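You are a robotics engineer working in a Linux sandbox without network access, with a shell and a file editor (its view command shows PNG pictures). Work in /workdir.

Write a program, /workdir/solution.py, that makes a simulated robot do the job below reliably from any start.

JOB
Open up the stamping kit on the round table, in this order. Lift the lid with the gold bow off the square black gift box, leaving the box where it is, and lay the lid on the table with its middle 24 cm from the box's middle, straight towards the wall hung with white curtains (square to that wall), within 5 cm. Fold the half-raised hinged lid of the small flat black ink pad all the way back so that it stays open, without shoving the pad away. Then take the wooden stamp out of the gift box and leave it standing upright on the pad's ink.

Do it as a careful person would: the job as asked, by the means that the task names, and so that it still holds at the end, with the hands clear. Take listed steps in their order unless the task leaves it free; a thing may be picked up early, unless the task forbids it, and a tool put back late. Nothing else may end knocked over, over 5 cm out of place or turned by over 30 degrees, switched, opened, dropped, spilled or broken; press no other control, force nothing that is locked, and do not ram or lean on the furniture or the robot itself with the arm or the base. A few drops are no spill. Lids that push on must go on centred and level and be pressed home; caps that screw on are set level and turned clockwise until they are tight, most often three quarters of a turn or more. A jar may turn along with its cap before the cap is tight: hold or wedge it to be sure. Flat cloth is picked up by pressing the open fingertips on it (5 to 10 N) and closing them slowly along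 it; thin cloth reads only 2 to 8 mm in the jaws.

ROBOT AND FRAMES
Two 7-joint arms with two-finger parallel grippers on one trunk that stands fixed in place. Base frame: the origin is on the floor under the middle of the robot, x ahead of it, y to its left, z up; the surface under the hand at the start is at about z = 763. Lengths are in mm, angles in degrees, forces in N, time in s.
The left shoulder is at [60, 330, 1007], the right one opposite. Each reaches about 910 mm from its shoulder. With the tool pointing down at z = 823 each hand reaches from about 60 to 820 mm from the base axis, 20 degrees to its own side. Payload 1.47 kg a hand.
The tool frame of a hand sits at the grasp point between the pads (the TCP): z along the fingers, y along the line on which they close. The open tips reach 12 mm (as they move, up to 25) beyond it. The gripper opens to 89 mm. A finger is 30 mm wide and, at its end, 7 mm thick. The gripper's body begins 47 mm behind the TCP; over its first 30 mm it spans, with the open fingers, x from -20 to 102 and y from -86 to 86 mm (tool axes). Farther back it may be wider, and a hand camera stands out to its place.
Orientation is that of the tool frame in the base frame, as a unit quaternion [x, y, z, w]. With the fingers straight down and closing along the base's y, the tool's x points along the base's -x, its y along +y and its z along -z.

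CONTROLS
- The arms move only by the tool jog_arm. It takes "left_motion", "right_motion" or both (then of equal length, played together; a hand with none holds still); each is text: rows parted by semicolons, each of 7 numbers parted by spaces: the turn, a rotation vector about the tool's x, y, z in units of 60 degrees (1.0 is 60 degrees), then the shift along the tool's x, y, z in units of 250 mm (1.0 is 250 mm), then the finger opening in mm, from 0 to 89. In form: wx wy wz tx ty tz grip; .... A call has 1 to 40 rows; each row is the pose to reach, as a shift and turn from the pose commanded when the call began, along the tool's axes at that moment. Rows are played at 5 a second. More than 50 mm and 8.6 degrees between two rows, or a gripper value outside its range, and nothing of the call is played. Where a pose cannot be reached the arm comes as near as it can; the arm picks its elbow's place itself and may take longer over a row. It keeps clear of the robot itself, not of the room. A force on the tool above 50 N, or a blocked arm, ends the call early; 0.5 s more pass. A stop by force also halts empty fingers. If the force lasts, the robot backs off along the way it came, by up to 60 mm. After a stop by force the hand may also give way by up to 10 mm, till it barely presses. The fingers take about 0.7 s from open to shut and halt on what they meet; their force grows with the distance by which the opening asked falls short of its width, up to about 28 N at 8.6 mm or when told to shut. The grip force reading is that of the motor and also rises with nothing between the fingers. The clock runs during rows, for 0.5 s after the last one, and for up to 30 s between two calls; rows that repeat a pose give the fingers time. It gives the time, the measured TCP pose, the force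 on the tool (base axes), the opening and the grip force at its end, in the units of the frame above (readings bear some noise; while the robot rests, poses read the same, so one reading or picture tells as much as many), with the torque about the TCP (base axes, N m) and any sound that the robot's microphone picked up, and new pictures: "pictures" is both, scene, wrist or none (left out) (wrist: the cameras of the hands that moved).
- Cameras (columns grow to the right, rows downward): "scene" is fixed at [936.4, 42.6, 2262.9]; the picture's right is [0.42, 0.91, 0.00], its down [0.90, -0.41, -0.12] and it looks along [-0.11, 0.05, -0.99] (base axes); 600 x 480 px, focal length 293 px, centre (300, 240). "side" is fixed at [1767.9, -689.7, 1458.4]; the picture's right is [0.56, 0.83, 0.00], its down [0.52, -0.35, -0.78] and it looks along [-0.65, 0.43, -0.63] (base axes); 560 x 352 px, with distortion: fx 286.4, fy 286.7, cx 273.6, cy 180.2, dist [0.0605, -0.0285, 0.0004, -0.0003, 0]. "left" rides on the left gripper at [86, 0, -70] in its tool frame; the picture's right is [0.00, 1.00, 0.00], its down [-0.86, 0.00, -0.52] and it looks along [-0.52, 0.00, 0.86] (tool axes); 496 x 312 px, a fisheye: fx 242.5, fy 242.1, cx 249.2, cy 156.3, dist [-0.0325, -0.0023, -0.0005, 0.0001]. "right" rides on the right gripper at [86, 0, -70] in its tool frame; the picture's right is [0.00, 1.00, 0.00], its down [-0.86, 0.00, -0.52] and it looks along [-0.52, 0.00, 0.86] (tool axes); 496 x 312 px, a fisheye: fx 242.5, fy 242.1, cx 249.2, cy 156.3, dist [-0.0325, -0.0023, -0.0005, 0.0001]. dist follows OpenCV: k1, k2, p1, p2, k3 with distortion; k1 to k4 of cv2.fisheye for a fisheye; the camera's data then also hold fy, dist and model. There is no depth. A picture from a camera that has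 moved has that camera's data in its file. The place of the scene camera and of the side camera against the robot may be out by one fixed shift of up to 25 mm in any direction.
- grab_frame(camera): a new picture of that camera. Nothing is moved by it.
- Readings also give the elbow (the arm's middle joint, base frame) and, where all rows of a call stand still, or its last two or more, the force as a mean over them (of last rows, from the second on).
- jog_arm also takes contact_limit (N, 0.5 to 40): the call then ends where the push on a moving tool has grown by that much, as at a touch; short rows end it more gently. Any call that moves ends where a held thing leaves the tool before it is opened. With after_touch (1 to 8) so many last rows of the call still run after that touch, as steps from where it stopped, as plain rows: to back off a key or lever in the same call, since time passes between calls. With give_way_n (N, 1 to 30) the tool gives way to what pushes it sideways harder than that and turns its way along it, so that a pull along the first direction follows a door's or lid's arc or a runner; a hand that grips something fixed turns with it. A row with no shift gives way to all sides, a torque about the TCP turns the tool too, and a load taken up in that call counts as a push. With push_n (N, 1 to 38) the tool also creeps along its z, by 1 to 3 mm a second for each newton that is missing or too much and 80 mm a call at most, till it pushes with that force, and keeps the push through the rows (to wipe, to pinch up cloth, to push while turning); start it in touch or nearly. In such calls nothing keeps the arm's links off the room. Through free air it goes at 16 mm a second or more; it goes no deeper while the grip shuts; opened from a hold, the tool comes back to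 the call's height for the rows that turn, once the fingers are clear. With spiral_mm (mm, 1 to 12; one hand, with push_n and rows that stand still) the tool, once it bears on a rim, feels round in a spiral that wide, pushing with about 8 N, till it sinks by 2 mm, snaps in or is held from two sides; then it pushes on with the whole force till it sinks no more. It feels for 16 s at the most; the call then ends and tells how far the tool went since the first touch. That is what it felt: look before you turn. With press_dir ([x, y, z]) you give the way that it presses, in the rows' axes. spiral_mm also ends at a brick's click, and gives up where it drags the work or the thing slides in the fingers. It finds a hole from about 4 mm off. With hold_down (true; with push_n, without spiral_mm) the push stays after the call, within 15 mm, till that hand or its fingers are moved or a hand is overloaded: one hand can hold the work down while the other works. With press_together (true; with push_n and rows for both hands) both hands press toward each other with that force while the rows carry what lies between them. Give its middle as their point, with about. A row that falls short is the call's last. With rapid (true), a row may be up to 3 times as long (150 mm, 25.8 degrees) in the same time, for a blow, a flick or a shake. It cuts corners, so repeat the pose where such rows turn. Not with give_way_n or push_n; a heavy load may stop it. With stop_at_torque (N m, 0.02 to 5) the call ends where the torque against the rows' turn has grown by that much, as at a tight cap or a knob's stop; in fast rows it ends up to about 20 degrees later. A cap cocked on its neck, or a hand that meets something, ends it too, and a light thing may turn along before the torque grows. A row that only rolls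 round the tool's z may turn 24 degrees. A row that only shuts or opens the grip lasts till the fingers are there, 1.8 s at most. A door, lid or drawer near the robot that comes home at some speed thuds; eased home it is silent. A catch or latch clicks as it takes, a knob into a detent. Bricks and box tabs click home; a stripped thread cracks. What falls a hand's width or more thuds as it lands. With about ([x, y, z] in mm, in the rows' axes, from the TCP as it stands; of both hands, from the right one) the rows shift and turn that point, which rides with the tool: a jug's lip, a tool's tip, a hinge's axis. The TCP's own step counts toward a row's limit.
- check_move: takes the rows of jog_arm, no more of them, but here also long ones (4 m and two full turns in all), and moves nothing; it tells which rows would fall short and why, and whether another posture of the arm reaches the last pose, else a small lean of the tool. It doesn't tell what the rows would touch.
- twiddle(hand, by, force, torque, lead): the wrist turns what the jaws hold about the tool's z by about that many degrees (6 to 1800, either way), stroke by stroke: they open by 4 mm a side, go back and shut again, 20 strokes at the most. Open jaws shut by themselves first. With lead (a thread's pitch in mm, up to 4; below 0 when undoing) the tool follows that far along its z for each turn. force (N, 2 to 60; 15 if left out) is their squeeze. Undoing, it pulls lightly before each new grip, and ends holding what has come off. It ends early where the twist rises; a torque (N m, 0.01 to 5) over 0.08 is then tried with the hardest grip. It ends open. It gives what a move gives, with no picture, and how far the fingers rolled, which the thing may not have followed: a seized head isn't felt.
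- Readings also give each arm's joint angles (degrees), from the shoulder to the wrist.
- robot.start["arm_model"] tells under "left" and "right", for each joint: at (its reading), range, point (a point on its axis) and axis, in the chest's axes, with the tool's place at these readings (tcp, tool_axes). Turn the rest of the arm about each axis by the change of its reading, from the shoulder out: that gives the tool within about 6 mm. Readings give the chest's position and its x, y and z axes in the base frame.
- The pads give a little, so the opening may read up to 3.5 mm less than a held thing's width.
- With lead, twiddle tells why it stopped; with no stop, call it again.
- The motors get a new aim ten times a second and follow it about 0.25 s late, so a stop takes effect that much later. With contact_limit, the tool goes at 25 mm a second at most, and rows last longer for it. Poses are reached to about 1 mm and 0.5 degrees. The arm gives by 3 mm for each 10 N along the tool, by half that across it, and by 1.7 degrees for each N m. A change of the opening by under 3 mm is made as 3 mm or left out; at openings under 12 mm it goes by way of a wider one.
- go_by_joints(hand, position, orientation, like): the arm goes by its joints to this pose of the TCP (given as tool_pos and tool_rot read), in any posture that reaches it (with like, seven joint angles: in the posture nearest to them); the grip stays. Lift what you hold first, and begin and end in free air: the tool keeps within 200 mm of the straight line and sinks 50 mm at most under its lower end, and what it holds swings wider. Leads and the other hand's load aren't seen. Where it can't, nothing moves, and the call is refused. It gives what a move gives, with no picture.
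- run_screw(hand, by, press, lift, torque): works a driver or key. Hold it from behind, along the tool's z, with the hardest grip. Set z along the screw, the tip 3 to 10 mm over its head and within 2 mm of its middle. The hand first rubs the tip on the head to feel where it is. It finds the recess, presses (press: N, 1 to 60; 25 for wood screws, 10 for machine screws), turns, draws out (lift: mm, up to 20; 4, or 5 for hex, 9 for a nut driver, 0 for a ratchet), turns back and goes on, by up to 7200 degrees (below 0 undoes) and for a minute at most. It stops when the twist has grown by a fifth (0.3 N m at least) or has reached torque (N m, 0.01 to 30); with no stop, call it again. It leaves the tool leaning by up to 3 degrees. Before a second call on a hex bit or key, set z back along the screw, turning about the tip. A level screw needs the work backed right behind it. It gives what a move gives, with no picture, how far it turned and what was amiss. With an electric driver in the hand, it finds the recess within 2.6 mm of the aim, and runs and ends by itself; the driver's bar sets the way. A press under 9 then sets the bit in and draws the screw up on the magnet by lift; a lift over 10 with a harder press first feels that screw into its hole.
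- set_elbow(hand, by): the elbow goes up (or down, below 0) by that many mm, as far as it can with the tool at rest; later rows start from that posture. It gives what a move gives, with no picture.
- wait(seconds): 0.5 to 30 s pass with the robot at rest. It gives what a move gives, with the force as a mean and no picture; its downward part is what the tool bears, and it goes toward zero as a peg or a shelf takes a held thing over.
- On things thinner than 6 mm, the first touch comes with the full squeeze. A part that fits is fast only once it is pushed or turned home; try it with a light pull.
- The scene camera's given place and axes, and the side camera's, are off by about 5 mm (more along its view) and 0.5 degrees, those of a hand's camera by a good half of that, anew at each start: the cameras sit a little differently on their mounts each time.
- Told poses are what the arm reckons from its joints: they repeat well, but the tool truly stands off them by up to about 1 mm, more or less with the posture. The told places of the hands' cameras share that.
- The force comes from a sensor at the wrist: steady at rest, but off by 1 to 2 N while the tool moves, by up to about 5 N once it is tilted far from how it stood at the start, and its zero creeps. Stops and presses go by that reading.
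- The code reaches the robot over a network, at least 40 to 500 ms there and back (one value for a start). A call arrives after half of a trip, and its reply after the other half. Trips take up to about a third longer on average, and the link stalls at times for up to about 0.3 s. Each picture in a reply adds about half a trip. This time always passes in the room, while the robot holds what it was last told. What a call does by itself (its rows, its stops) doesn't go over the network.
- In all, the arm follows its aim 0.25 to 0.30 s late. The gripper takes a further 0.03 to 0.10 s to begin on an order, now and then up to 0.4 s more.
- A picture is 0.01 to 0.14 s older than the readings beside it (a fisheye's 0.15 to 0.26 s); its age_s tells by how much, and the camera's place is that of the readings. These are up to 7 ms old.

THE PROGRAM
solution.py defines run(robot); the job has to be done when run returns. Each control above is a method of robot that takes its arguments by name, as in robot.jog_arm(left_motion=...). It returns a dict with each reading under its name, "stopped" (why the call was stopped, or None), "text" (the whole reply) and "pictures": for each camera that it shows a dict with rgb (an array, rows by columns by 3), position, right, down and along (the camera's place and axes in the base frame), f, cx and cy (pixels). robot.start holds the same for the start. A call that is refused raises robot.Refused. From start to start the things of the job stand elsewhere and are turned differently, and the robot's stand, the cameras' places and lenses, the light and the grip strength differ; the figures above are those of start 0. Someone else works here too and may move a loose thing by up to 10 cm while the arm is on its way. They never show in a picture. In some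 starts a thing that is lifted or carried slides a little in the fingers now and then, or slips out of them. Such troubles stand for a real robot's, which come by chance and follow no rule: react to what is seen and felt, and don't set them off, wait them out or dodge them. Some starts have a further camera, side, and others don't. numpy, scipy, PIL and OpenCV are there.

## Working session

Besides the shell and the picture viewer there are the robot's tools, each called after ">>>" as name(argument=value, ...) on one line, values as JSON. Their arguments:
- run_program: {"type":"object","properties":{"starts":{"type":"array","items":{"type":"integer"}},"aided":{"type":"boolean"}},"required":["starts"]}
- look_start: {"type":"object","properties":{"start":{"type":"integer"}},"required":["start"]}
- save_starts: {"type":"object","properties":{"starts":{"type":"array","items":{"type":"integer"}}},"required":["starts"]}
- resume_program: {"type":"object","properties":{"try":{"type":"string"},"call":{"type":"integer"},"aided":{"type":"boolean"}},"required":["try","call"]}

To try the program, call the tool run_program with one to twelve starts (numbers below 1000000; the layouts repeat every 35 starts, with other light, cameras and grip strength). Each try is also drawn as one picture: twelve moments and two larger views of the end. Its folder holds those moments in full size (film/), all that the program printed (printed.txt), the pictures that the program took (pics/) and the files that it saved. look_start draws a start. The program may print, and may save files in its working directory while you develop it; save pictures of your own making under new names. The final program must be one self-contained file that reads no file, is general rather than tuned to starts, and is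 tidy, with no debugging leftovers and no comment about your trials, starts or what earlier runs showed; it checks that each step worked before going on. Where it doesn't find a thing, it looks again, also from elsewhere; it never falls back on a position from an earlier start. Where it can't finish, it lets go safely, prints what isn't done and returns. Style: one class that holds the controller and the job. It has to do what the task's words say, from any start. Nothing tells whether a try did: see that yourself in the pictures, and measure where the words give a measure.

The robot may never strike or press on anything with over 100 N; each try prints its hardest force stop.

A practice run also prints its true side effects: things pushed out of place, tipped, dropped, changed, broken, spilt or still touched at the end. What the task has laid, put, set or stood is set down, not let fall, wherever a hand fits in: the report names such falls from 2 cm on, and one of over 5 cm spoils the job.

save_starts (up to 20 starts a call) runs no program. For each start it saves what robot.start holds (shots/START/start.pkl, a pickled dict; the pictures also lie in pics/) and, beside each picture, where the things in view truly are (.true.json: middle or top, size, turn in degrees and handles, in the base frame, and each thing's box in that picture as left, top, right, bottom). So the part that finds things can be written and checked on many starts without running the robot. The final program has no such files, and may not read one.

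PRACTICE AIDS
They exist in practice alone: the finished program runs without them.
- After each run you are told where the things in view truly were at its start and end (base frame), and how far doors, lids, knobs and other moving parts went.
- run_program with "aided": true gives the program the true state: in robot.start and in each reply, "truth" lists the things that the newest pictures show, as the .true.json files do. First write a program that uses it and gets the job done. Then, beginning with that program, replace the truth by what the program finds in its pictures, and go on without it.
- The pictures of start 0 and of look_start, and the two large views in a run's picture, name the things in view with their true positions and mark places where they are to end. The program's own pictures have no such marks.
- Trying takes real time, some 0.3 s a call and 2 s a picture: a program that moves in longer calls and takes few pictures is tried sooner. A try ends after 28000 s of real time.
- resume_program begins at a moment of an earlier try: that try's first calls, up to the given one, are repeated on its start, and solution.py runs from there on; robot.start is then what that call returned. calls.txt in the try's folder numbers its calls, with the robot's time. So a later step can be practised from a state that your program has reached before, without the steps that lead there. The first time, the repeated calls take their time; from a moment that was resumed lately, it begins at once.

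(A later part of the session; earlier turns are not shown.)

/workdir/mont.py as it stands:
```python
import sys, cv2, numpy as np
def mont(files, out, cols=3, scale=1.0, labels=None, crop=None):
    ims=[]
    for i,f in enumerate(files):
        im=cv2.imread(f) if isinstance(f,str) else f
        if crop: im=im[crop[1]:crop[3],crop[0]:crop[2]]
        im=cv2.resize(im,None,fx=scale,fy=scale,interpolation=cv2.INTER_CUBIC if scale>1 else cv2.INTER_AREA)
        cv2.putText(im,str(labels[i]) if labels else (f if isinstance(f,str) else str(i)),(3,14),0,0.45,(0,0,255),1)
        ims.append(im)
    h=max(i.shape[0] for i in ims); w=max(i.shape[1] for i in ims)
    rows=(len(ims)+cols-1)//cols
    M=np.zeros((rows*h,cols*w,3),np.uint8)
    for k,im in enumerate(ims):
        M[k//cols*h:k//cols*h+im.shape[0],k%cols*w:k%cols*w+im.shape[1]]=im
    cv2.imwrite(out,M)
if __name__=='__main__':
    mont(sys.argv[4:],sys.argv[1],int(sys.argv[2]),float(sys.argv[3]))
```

View /workdir/v/a.png

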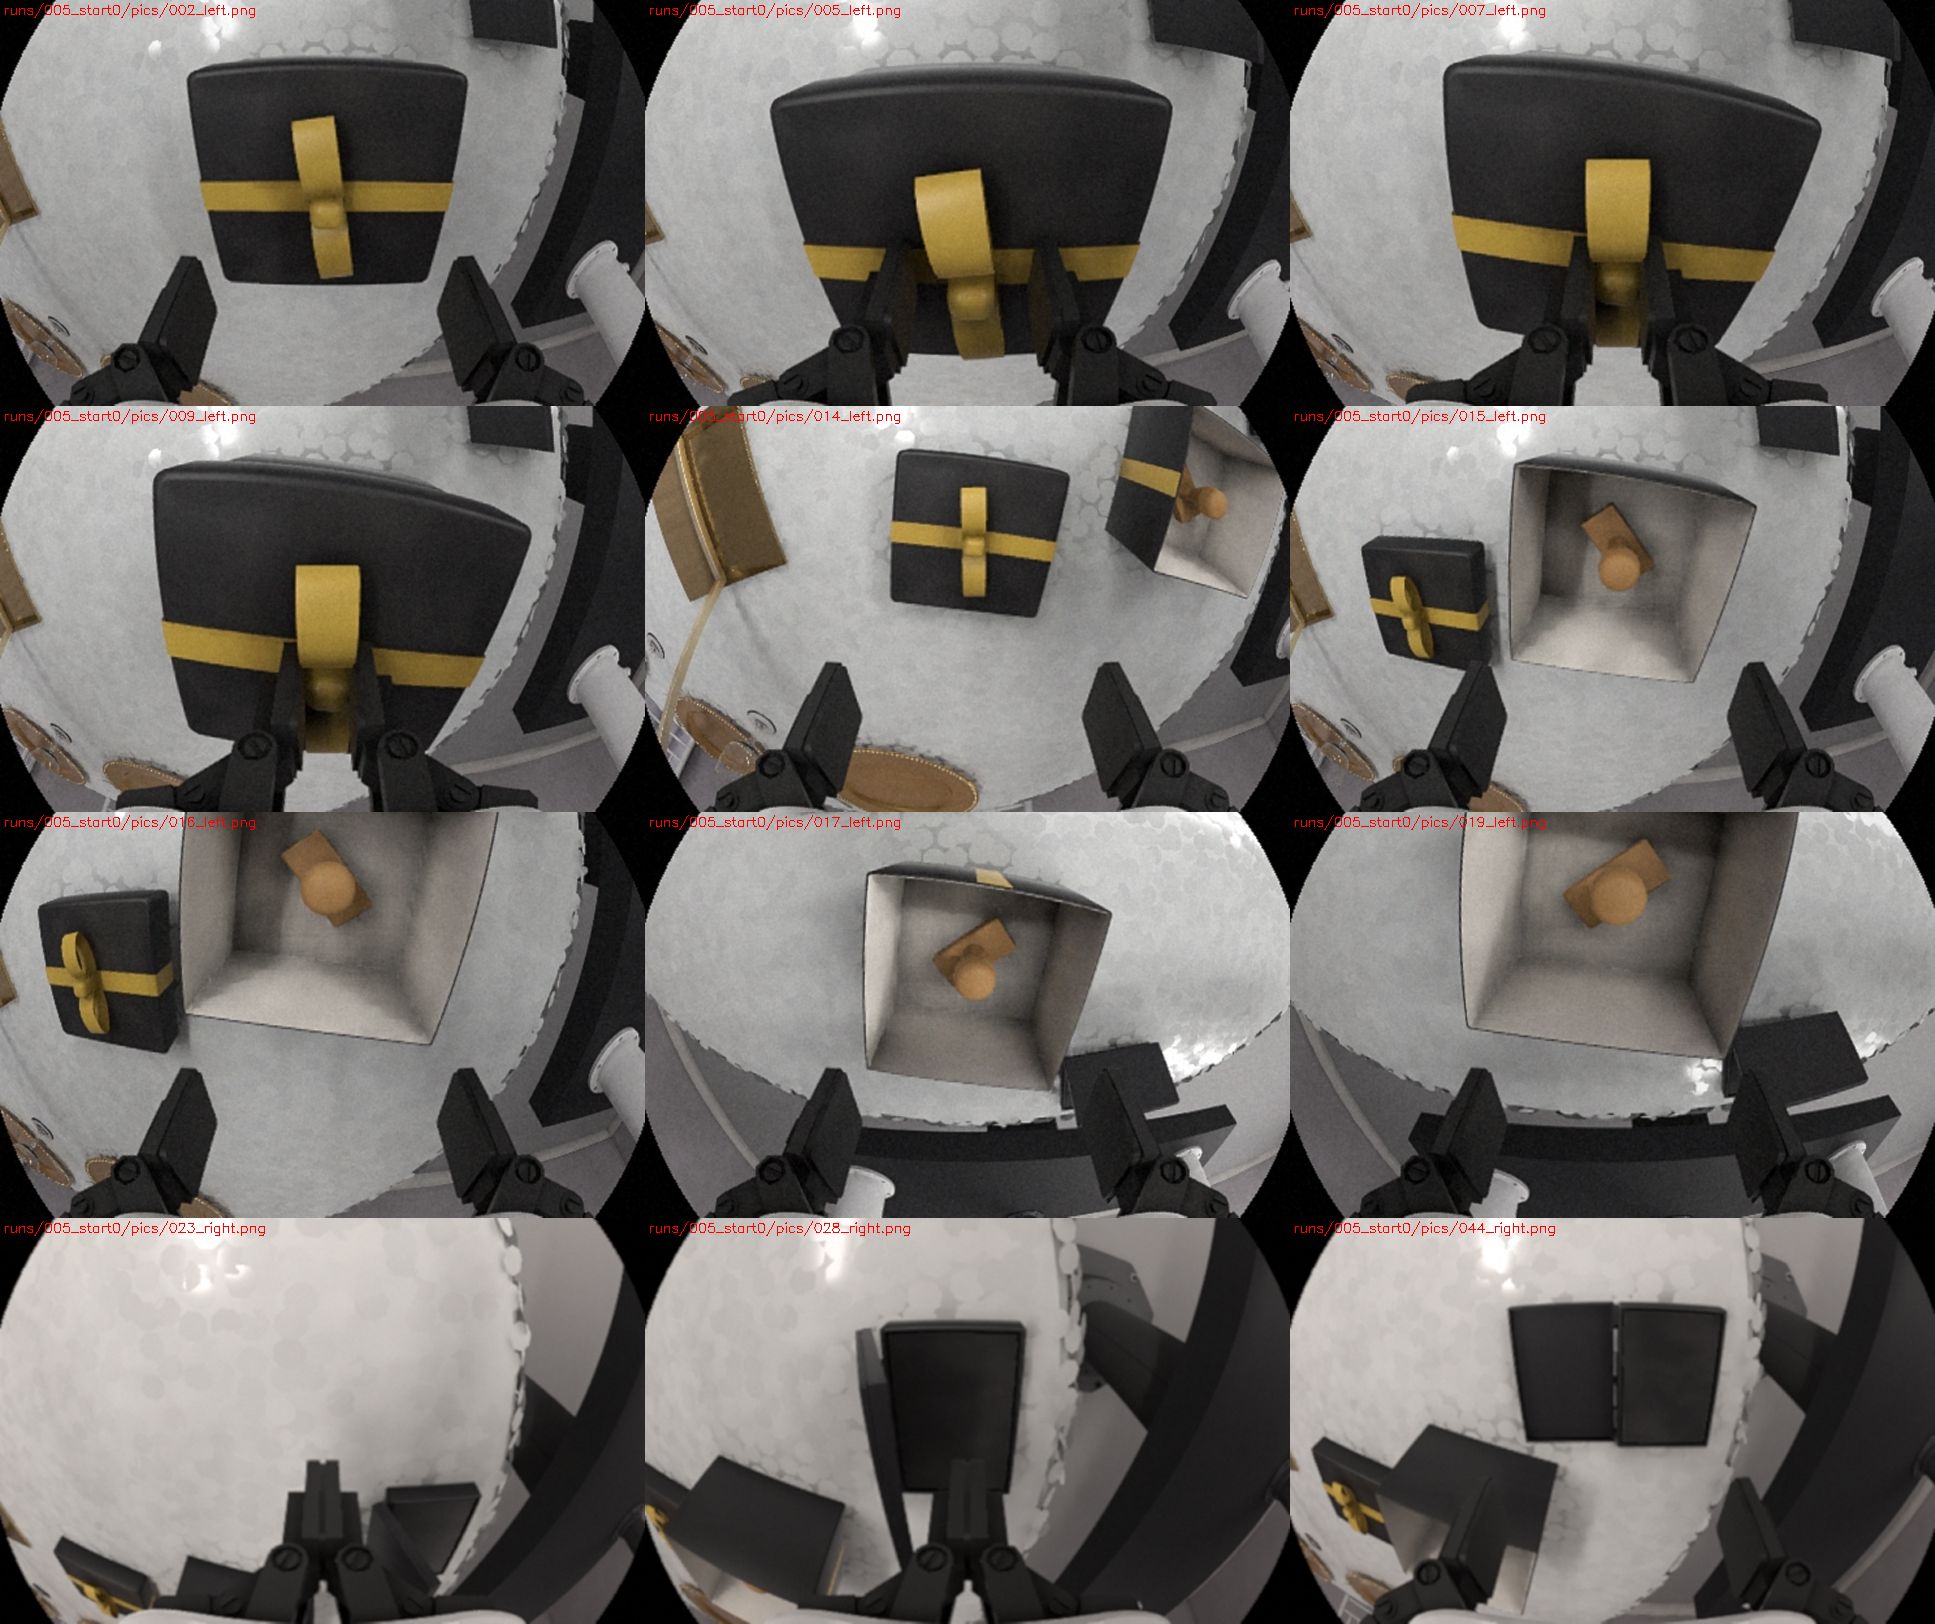

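```bash
cd /workdir; cat > cam.py <<'E'
import numpy as np, cv2, json, pickle
def project(p,P):
    P=np.asarray(P,float)
    q=(P-np.array(p['position']))@np.array([p['right'],p['down'],p['along']]).T
    k=p.get('dist')
    if p.get('model')=='fisheye':
        r=np.hypot(q[...,0],q[...,1])+1e-9; t=np.arctan2(r,q[...,2]); t2=t*t
        s=t*(1+t2*(k[0]+t2*(k[1]+t2*(k[2]+t2*k[3]))))/r
        x,y=q[...,0]*s,q[...,1]*s
    else:
        x,y=q[...,0]/q[...,2],q[...,1]/q[...,2]
        if k is not None:
            r2=x*x+y*y; s=1+r2*(k[0]+r2*(k[1]+r2*k[4]))
            x,y=x*s+2*k[2]*x*y+k[3]*(r2+2*x*x),y*s+k[2]*(r2+2*y*y)+2*k[3]*x*y
    return np.stack([p['cx']+p['f']*x,p['cy']+p.get('fy',p['f'])*y],-1)
def load(f):
    p=json.load(open(f+'.json')); p['rgb']=cv2.imread(f+'.png')[...,::-1].copy(); return p
E
python3 - <<'E'
import pickle,numpy as np
from scipy.spatial.transform import Rotation as Rot
np.set_printoptions(precision=3,suppress=True,linewidth=200)
for i in range(0,35,2):
    s=pickle.load(open(f'shots/{i}/start.pkl','rb'))
    for h in ('left','right'):
        p=s['pictures'][h]; R=Rot.from_quat(s[h+'_tool_rot'])
        print(i,h,np.round(R.inv().apply(p['position']-s[h+'_tool_pos']),1),R.inv().apply(p['along']),p['f'],p['cx'],p['cy'],p['dist'][0],p['rgb'].shape[:2],end=' | ')
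    p=s['pictures']['scene']; print(np.round(p['position']),p['along'],p['f'],p.get('model'))
E
```

```text
0 left [ 86.5   0.1 -68.7] [-0.518 -0.001  0.855] 242.5 249.2 156.3 -0.0325 (312, 496) | 0 right [ 86.3  -0.4 -69.2] [-0.518 -0.001  0.855] 242.5 249.2 156.3 -0.0325 (312, 496) | [ 936.   43. 2263.] [-0.108  0.05  -0.993] 293.1 None
2 left [ 87.2  -0.5 -68. ] [-0.518  0.     0.856] 242.5 249.2 156.3 -0.0325 (312, 496) | 2 right [ 86.2   0.5 -68.9] [-0.518 -0.001  0.855] 242.5 249.2 156.3 -0.0325 (312, 496) | [1051.  241. 2196.] [-0.1   -0.19  -0.977] 456.8 None
4 left [ 86.2  -0.1 -69.1] [-0.518 -0.002  0.856] 242.5 249.2 156.3 -0.0325 (312, 496) | 4 right [ 86.3  -0.1 -69.3] [-0.517 -0.001  0.856] 242.5 249.2 156.3 -0.0325 (312, 496) | [1137.  339. 2180.] [-0.15  -0.29  -0.945] 470.7 None
6 left [ 86.    0.1 -69. ] [-0.519  0.     0.855] 242.5 249.2 156.3 -0.0325 (312, 496) | 6 right [ 86.5  -0.1 -69.3] [-0.519 -0.     0.855] 242.5 249.2 156.3 -0.0325 (312, 496) | [1176.    3. 2179.] [-0.169  0.039 -0.985] 360.8 None
8 left [ 86.2  -0.4 -68.8] [-0.518 -0.001  0.856] 242.5 249.2 156.3 -0.0325 (312, 496) | 8 right [ 86.2   0.3 -69.1] [-0.518 -0.002  0.856] 242.5 249.2 156.3 -0.0325 (312, 496) | [ 806.   19. 2201.] [ 0.095  0.019 -0.995] 346.5 None
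10 left [ 85.8   0.  -68.5] [-0.518 -0.001  0.855] 242.5 249.2 156.3 -0.0325 (312, 496) | 10 right [ 86.5   0.4 -69.1] [-0.519 -0.001  0.855] 242.5 249.2 156.3 -0.0325 (312, 496) | [ 878.   45. 2207.] [-0.057 -0.081 -0.995] 383.5 None
12 left [ 86.4  -0.2 -68.9] [-0.52   0.     0.854] 242.5 249.2 156.3 -0.0325 (312, 496) | 12 right [ 86.2  -0.1 -69.4] [-0.518 -0.     0.855] 242.5 249.2 156.3 -0.0325 (312, 496) | [ 916.  401. 2179.] [-0.05  -0.172 -0.984] 415.0 None
14 left [ 86.1   0.3 -68.4] [-0.517  0.001  0.856] 242.5 249.2 156.3 -0.0325 (312, 496) | 14 right [ 86.5  -0.2 -69.3] [-0.517  0.     0.856] 242.5 249.2 156.3 -0.0325 (312, 496) | [1095.  184. 2197.] [-0.211 -0.206 -0.956] 453.8 None
16 left [ 86.2   0.2 -68.5] [-0.516 -0.001  0.857] 242.5 249.2 156.3 -0.0325 (312, 496) | 16 right [ 86.4   0.  -69.1] [-0.516 -0.002  0.856] 242.5 249.2 156.3 -0.0325 (312, 496) | [1258.  101. 2190.] [-0.236  0.026 -0.971] 358.4 None
18 left [ 86.3  -0.2 -69.2] [-0.517 -0.001  0.856] 242.5 249.2 156.3 -0.0325 (312, 496) | 18 right [ 86.1   0.2 -69.4] [-0.518 -0.001  0.856] 242.5 249.2 156.3 -0.0325 (312, 496) | [1080.   58. 2213.] [-0.082  0.061 -0.995] 314.9 None
20 left [ 86.5   0.3 -68.8] [-0.517  0.002  0.856] 242.5 249.2 156.3 -0.0325 (312, 496) | 20 right [ 86.3  -0.1 -69.1] [-0.516  0.001  0.856] 242.5 249.2 156.3 -0.0325 (312, 496) | [ 972.  -92. 2206.] [-0.119  0.092 -0.989] 298.1 None
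22 left [ 86.5   0.3 -68.6] [-0.518  0.001  0.855] 242.5 249.2 156.3 -0.0325 (312, 496) | 22 right [ 86.2  -0.3 -69.5] [-0.518  0.     0.855] 242.5 249.2 156.3 -0.0325 (312, 496) | [ 943.  356. 2188.] [-0.06  -0.203 -0.977] 451.8 None
24 left [ 86.5  -0.1 -68.7] [-0.517 -0.001  0.856] 242.5 249.2 156.3 -0.0325 (312, 496) | 24 right [ 86.1   0.  -69.1] [-0.517  0.     0.856] 242.5 249.2 156.3 -0.0325 (312, 496) | [ 848.  432. 2234.] [-0.077 -0.19  -0.979] 383.9 None
26 left [ 86.4  -0.3 -68.6] [-0.517 -0.     0.856] 242.5 249.2 156.3 -0.0325 (312, 496) | 26 right [ 85.8  -0.2 -69.1] [-0.517  0.001  0.856] 242.5 249.2 156.3 -0.0325 (312, 496) | [ 539.  193. 2253.] [ 0.203 -0.127 -0.971] 407.2 None
28 left [ 86.4  -0.3 -68.7] [-0.519  0.     0.855] 242.5 249.2 156.3 -0.0325 (312, 496) | 28 right [ 86.3  -0.2 -68.9] [-0.519 -0.     0.855] 242.5 249.2 156.3 -0.0325 (312, 496) | [ 654. -212. 2139.] [ 0.16   0.044 -0.986] 427.6 None
30 left [ 85.9   0.1 -68.9] [-0.517  0.001  0.856] 242.5 249.2 156.3 -0.0325 (312, 496) | 30 right [ 86.2   0.3 -69.2] [-0.519  0.     0.855] 242.5 249.2 156.3 -0.0325 (312, 496) | [1038. -317. 2156.] [-0.089  0.189 -0.978] 415.2 None
32 left [ 86.2  -0.3 -68.5] [-0.517  0.     0.856] 242.5 249.2 156.3 -0.0325 (312, 496) | 32 right [ 86.1   0.2 -69.1] [-0.518  0.001  0.856] 242.5 249.2 156.3 -0.0325 (312, 496) | [ 593.  247. 2162.] [ 0.066 -0.163 -0.984] 410.3 None
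34 left [ 86.4   0.1 -68.7] [-0.517  0.002  0.856] 242.5 249.2 156.3 -0.0325 (312, 496) | 34 right [ 86.3  -0.2 -69.2] [-0.518  0.001  0.855] 242.5 249.2 156.3 -0.0325 (312, 496) | [ 990.  -89. 2192.] [-0.137  0.026 -0.99 ] 317.3 None
```

```bash
cd /workdir; cat > rect.py <<'E'
from cam import *
import glob
from mont import mont
def truth(i):
    T={}
    for f in glob.glob(f'shots/{i}/pics/*.true.json'):
        for t in json.load(open(f))['things']: T[t['name']+('_top' if 'top' in t else '')]=t
    return T
ims=[]
for z in (763,1200,1250,1300):
    acc=[]
    for i in range(35):
        s=pickle.load(open(f'shots/{i}/start.pkl','rb')); c=truth(i)['far round table_top']['top']
        p=s['pictures']['scene']
        X,Y=np.meshgrid(np.arange(900,-900,-3.),np.arange(900,-900,-3.),indexing='ij')
        uv=project(p,np.stack([X+c[0],Y+c[1],X*0+z],-1)).astype(np.float32)
        im=cv2.remap(p['rgb'].astype(np.float32),uv[...,0],uv[...,1],cv2.INTER_LINEAR,borderValue=(np.nan,)*3)
        acc.append(im)
    m=np.nan_to_num(np.nanmedian(acc,0)).astype(np.uint8)[...,::-1].copy()
    for r in (200,730): cv2.circle(m,(300,300),int(r/3),(0,255,0),1)
    ims.append(m)
mont(ims,'v/a.png',2,1.3,labels=[763,1200,1250,1300])
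E
python3 rect.py 2>/dev/null
```

```text
(no output)
```

View /workdir/v/a.png

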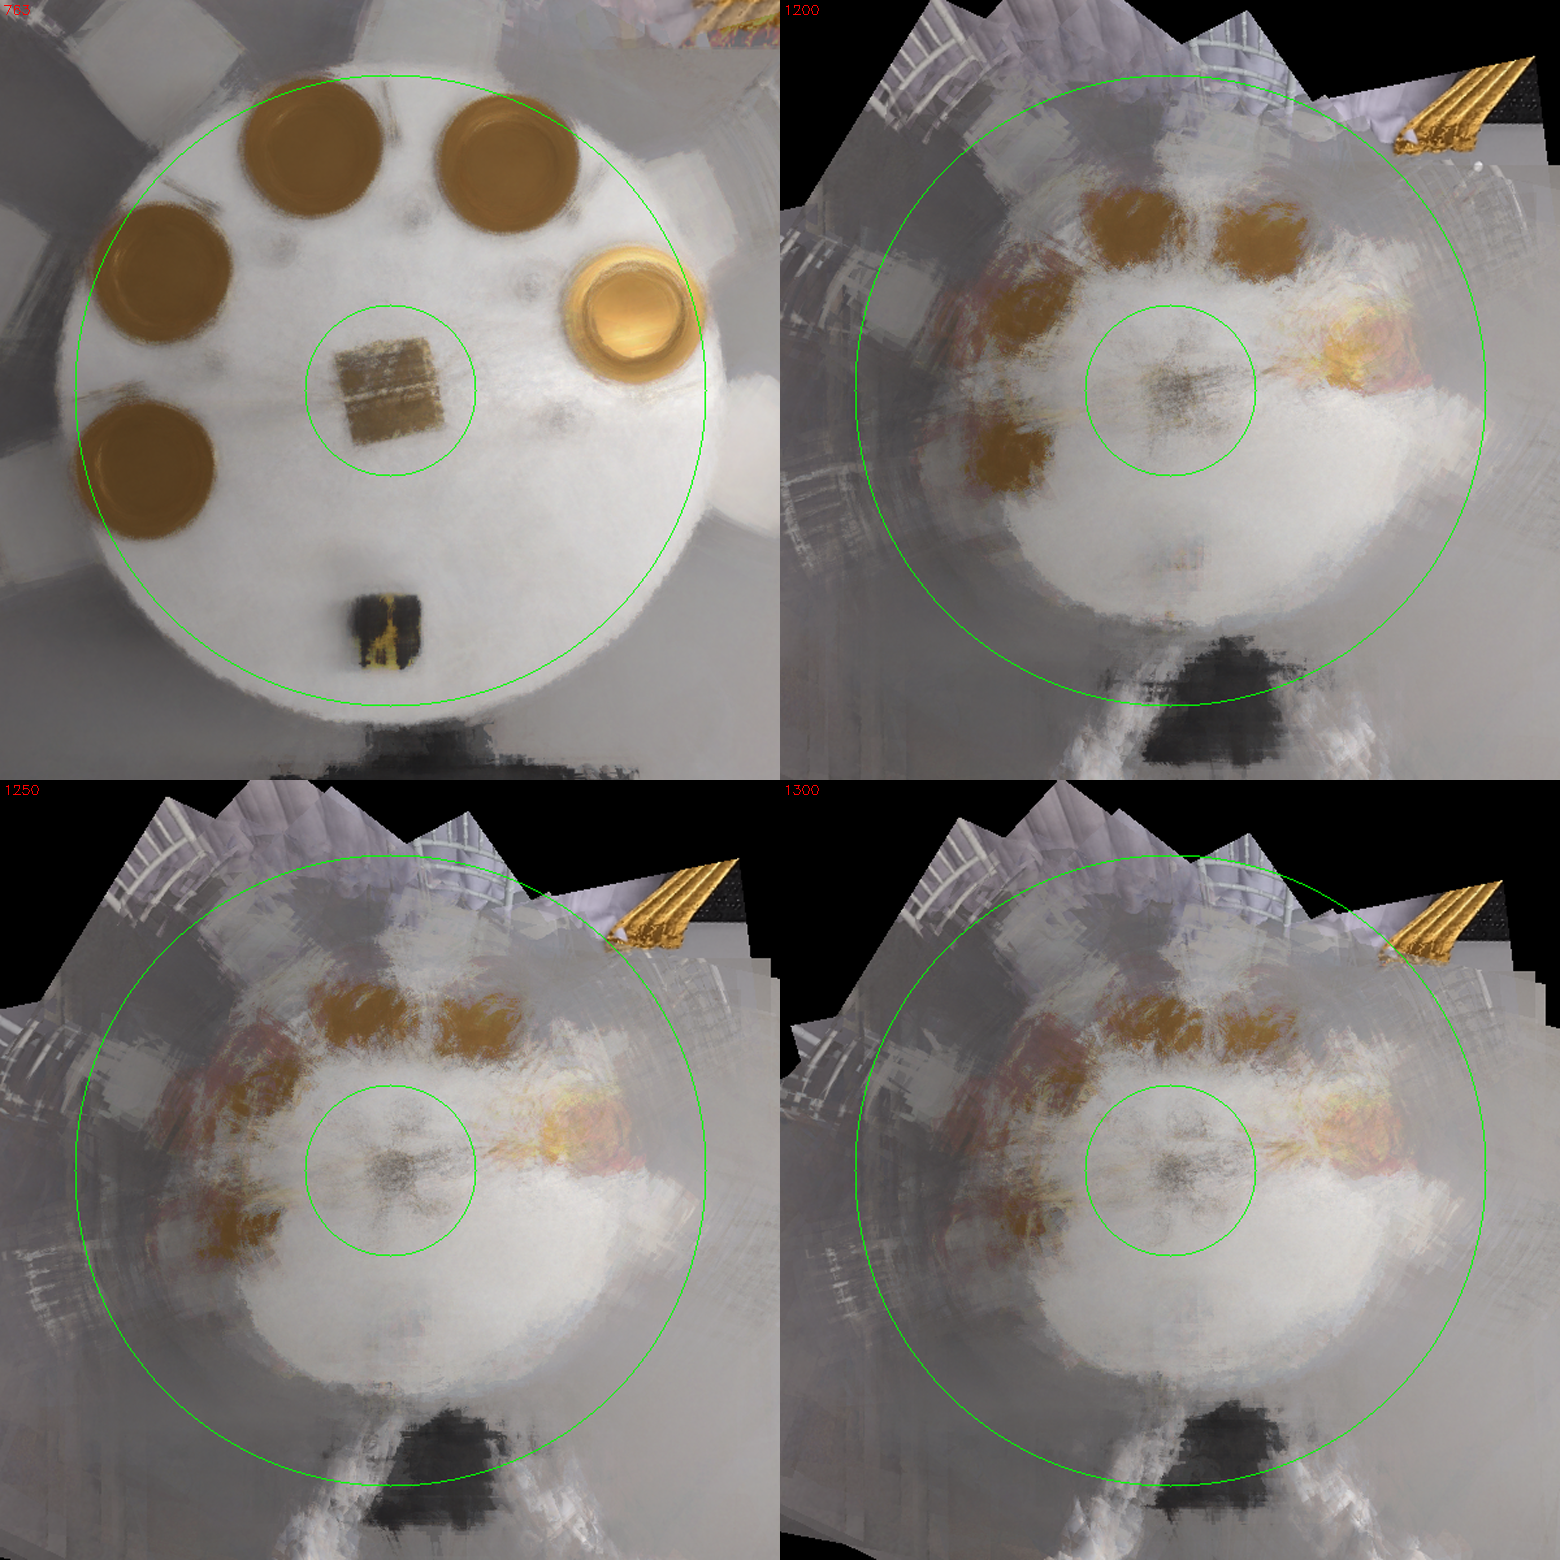

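```bash
cd /workdir; cat > tr.py <<'E'
import glob, json, pickle, numpy as np
def truth(i):
    T={}
    for f in glob.glob(f'shots/{i}/pics/*.true.json'):
        for t in json.load(open(f))['things']: T[t['name']+('_top' if 'top' in t else '')]=t
    return T
def padpose(T):
    l=T['ink pad lid']; ax=np.array(l['axis'][:2]); ax/=np.linalg.norm(ax); u=np.array([ax[1],-ax[0]])
    if 'ink pad' in T:
        y=np.radians(T['ink pad']['yaw']+90); u=np.array([np.cos(y),np.sin(y)])
        c=(np.array(T['ink pad']['centre'][:2])+np.array(l['pivot'][:2])-37.3*u)/2
    else: c=np.array(l['pivot'][:2])-37.3*u
    return c,u
E
python3 - <<'E'
from tr import *
for i in range(35):
    T=truth(i); c,u=padpose(T); v=np.array([-u[1],u[0]]); b=np.array(T['box lid']['centre'][:2])
    def pts(u0,u1): return np.array([c+a*u+k*v for a in np.linspace(u0,u1,30) for k in np.linspace(-55,55,40)])
    def d(P,b,h): 
        q=np.abs(P-b)-h; return (np.linalg.norm(np.maximum(q,0),axis=1)+np.minimum(q.max(1),0)).min()
    print(i,np.round(c),round(np.degrees(np.arctan2(u[1],u[0]))),'lid-box %.0f base-box %.0f  lid-goal %.0f base-goal %.0f'%(d(pts(37,111),b,65.5),d(pts(-36,37),b,65.5),d(pts(37,111),b+[240,0],69.5),d(pts(-36,37),b+[240,0],69.5)),'reachR %.0f'%np.linalg.norm(c-[60,-330]),'edge %.0f'%(770-np.linalg.norm(pts(-36,111)-T['far round table_top']['top'][:2],axis=1).max()))
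E
```

```text
0 [372. -33.] 10 lid-box 14 base-box 62  lid-goal 217 base-goal 291 reachR 431 edge 34
1 [ 609. -102.] -174 lid-box 106 base-box 98  lid-goal 202 base-goal 138 reachR 594 edge 108
2 [ 626. -324.] -43 lid-box 417 base-box 364  lid-goal 412 base-goal 374 reachR 566 edge 25
3 [377. -46.] -118 lid-box 162 base-box 89  lid-goal 322 base-goal 264 reachR 425 edge -40
4 [ 655. -284.] 174 lid-box 272 base-box 280  lid-goal 299 base-goal 287 reachR 597 edge 53
5 [ 680. -124.] 113 lid-box 90 base-box 164  lid-goal 51 base-goal 119 reachR 653 edge 266
6 [ 612. -295.] 38 lid-box 251 base-box 284  lid-goal 235 base-goal 292 reachR 553 edge 124
7 [ 612. -114.] -140 lid-box 100 base-box 53  lid-goal 209 base-goal 136 reachR 593 edge 125
8 [658. -29.] 110 lid-box -6 base-box 66  lid-goal 3 base-goal 26 reachR 669 edge 283
9 [ 563. -244.] -89 lid-box 385 base-box 312  lid-goal 387 base-goal 316 reachR 510 edge 17
10 [ 771. -138.] -106 lid-box 179 base-box 131  lid-goal 163 base-goal 90 reachR 737 edge 261
11 [ 600. -148.] 91 lid-box 142 base-box 216  lid-goal 142 base-goal 214 reachR 570 edge 153
12 [ 641. -170.] -178 lid-box 171 base-box 171  lid-goal 189 base-goal 165 reachR 603 edge 146
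13 [ 456. -134.] 7 lid-box 120 base-box 130  lid-goal 215 base-goal 284 reachR 442 edge 28
14 [665. -15.] -105 lid-box 92 base-box 41  lid-goal 107 base-goal 34 reachR 682 edge 250
15 [ 692. -210.] 109 lid-box 110 base-box 184  lid-goal 94 base-goal 158 reachR 643 edge 213
16 [416. -54.] 74 lid-box 52 base-box 126  lid-goal 201 base-goal 250 reachR 450 edge 32
17 [486.  -9.] -89 lid-box 149 base-box 76  lid-goal 208 base-goal 167 reachR 534 edge 88
18 [ 602. -163.] 63 lid-box 94 base-box 160  lid-goal 142 base-goal 216 reachR 567 edge 136
19 [449. -93.] -166 lid-box 117 base-box 49  lid-goal 342 base-goal 269 reachR 456 edge -15
20 [483. -86.] 51 lid-box 20 base-box 77  lid-goal 127 base-goal 201 reachR 488 edge 106
21 [577. -35.] 36 lid-box 12 base-box 23  lid-goal 31 base-goal 105 reachR 595 edge 219
22 [ 565. -262.] 11 lid-box 252 base-box 256  lid-goal 239 base-goal 270 reachR 510 edge 95
23 [505. -41.] -45 lid-box 133 base-box 81  lid-goal 176 base-goal 176 reachR 531 edge 120
24 [431. -22.] 174 lid-box 57 base-box 23  lid-goal 291 base-goal 219 reachR 482 edge 11
25 [451. -90.] 126 lid-box 33 base-box 82  lid-goal 231 base-goal 221 reachR 459 edge 44
26 [394.  19.] -166 lid-box 117 base-box 45  lid-goal 344 base-goal 271 reachR 483 edge -17
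27 [ 605. -165.] -82 lid-box 257 base-box 184  lid-goal 246 base-goal 176 reachR 569 edge 141
28 [ 718. -139.] -50 lid-box 200 base-box 127  lid-goal 133 base-goal 77 reachR 685 edge 273
29 [ 539. -115.] 28 lid-box 121 base-box 153  lid-goal 139 base-goal 208 reachR 525 edge 146
30 [505. -34.] -62 lid-box 95 base-box 31  lid-goal 192 base-goal 192 reachR 535 edge 93
31 [ 729. -132.] 57 lid-box 195 base-box 211  lid-goal 110 base-goal 172 reachR 697 edge 279
32 [600. -77.] 173 lid-box 63 base-box 72  lid-goal 138 base-goal 91 reachR 596 edge 155
33 [ 424. -123.] -176 lid-box 144 base-box 120  lid-goal 330 base-goal 262 reachR 419 edge -24
34 [ 713. -232.] -20 lid-box 307 base-box 250  lid-goal 244 base-goal 219 reachR 660 edge 218
```

```bash
cd /workdir; cat > ov.py <<'E'
from cam import *
from mont import mont
import itertools
from scipy.spatial.transform import Rotation as Rot
def cub(*r): return np.array(list(itertools.product(r[0:2],r[2:4],r[4:6])),float)
EDG=[(i,j) for i in range(8) for j in range(i) if bin(i^j).count('1')==1]
def draw(im,p,V,col,S):
    for i,j in EDG:
        uv=project(p,np.linspace(V[i],V[j],10)); cv2.polylines(im,[np.int32((uv*S+(S-1)/2)*16)],False,col,1,cv2.LINE_AA,4)
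def pad(x,y,yaw,a,n0=1,n1=11,top=12):
    R=Rot.from_euler('z',yaw,degrees=True); o=np.array([x,y,763])
    L=Rot.from_euler('y',a,degrees=True).apply(cub(-73.3,-1.3,-55,55,n0,n1))+[37.3,0,12]
    return [R.apply(cub(-36,36,-55,55,0,top))+o,R.apply(L)+o]
def fingers(p,w):
    A=np.array([p['right'],p['down'],p['along']]); B=np.array([[0,1,0],[-.855,0,-.518],[-.518,0,.855]])
    R=A.T@B; t=np.array(p['position'])-R@[86.3,0,-69]
    tip=np.sqrt(55**2-(w/2-9)**2)-29.85; out=[]
    for s in(-1,1):
        for c in (cub(-15,15,w/2,w/2+7,tip-20,tip),cub(-16,16,w/2,w/2+17,tip-60,tip-20),cub(-20,20,w/2-12,w/2+42,tip-110,tip-55)):
            out.append((c*[1,s,1])@R.T+t)
    return out
if __name__=='__main__':
    ims=[];S=2
    for f,w,a in (('runs/004_start0/pics/023_right',89,70),('runs/004_start0/pics/024_right',89,70),('runs/005_start0/pics/023_right',0,70),('runs/005_start0/pics/027_right',0,70),('runs/005_start0/pics/044_right',89,178),('runs/005_start0/pics/005_left',45,70)):
        p=load(f); im=cv2.resize(p['rgb'][...,::-1],None,fx=S,fy=S,interpolation=cv2.INTER_CUBIC); im=(255*(im/255)**.6).astype(np.uint8)
        for V in pad(372.2+(a>100)*.6,-33.3,9.8,a): draw(im,p,V,(0,255,0),S)
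        for V in fingers(p,w): draw(im,p,V,(0,0,255),S)
        ims.append(im)
    mont(ims,'v/a.png',2)
E
python3 ov.py
```

```text
(no output)
```

View /workdir/v/a.png

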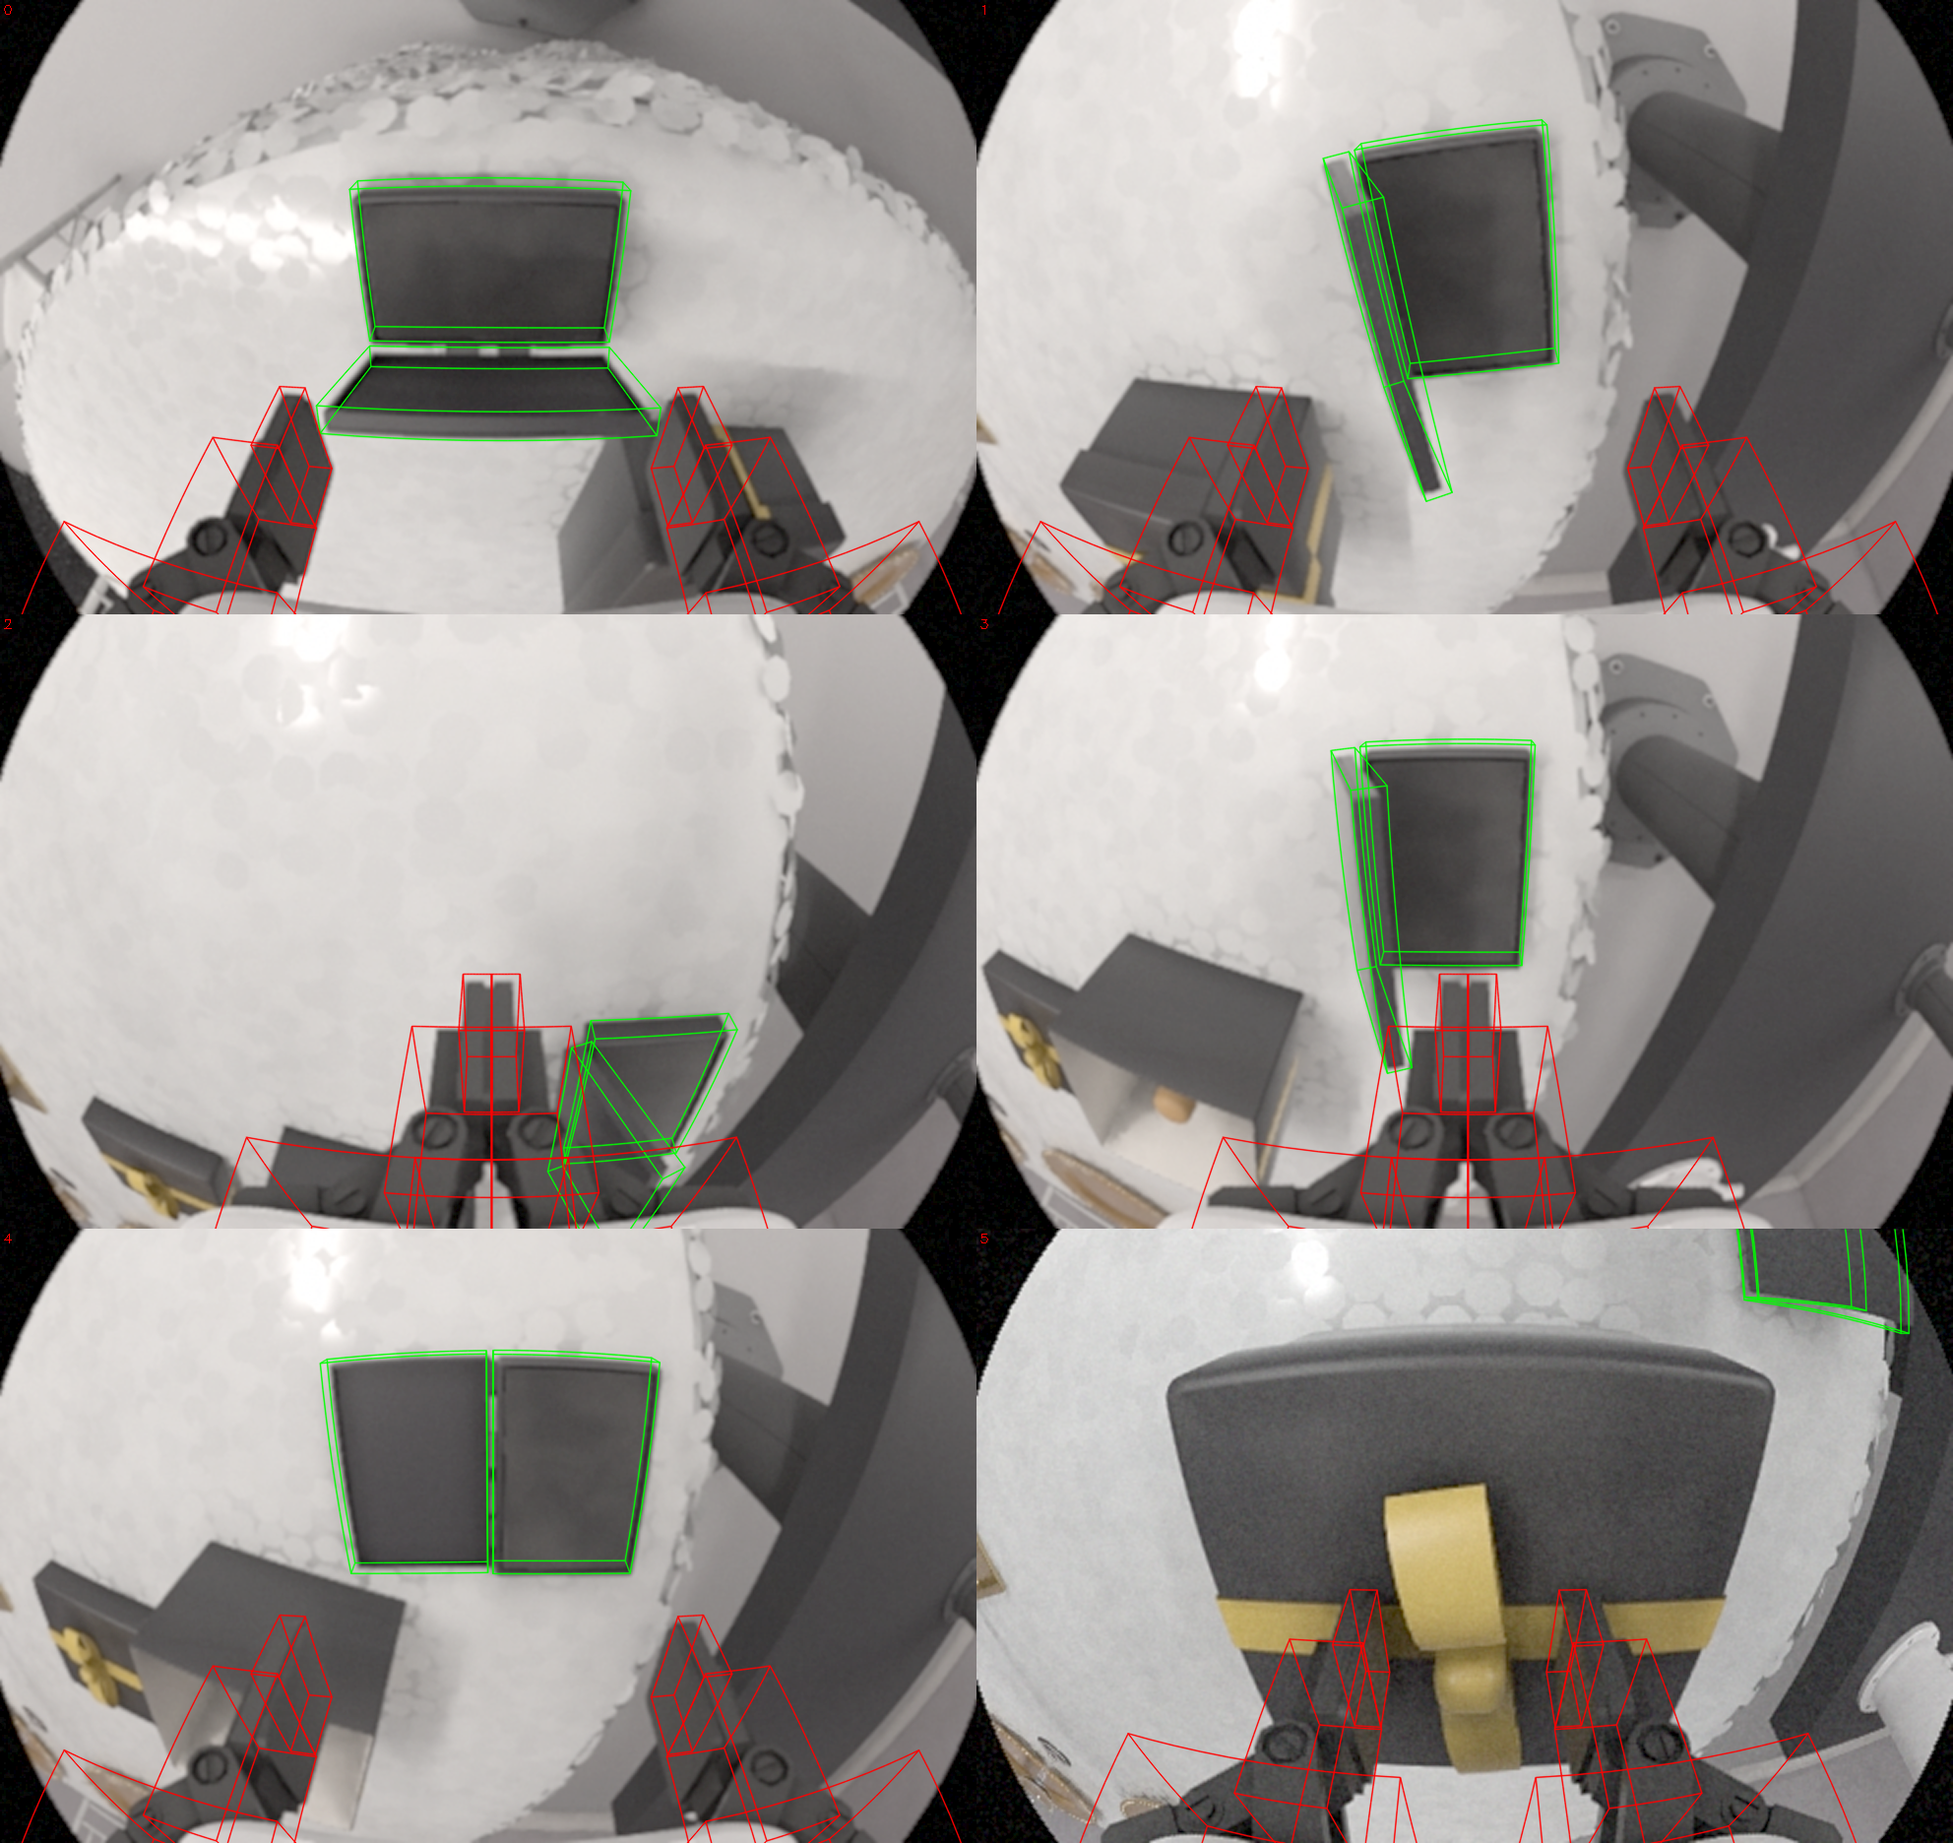

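```bash
cd /workdir; cat > fcal.py <<'E'
from cam import *
from ov import cub
from mont import mont
from scipy.optimize import minimize
from scipy.spatial.transform import Rotation as Rot
ims=[];S=2
for i in (0,1,2,3,5,7,10,18,21,28,31,34):
    s=pickle.load(open(f'shots/{i}/start.pkl','rb')); p=s['pictures']['right']
    im=cv2.resize(p['rgb'][180:,60:440,::-1],None,fx=1.7,fy=1.7,interpolation=cv2.INTER_CUBIC); im=(255*(im/255)**.5).astype(np.uint8)
    for u in (149,346): cv2.drawMarker(im,(int((u-60)*1.7),int(20*1.7)),(0,0,255),0,12)
    for u in (106,390): cv2.drawMarker(im,(int((u-60)*1.7),int(93*1.7)),(0,0,255),0,12)
    ims.append(im)
mont(ims,'v/a.png',3)
E
python3 fcal.py
```

```text
(no output)
```

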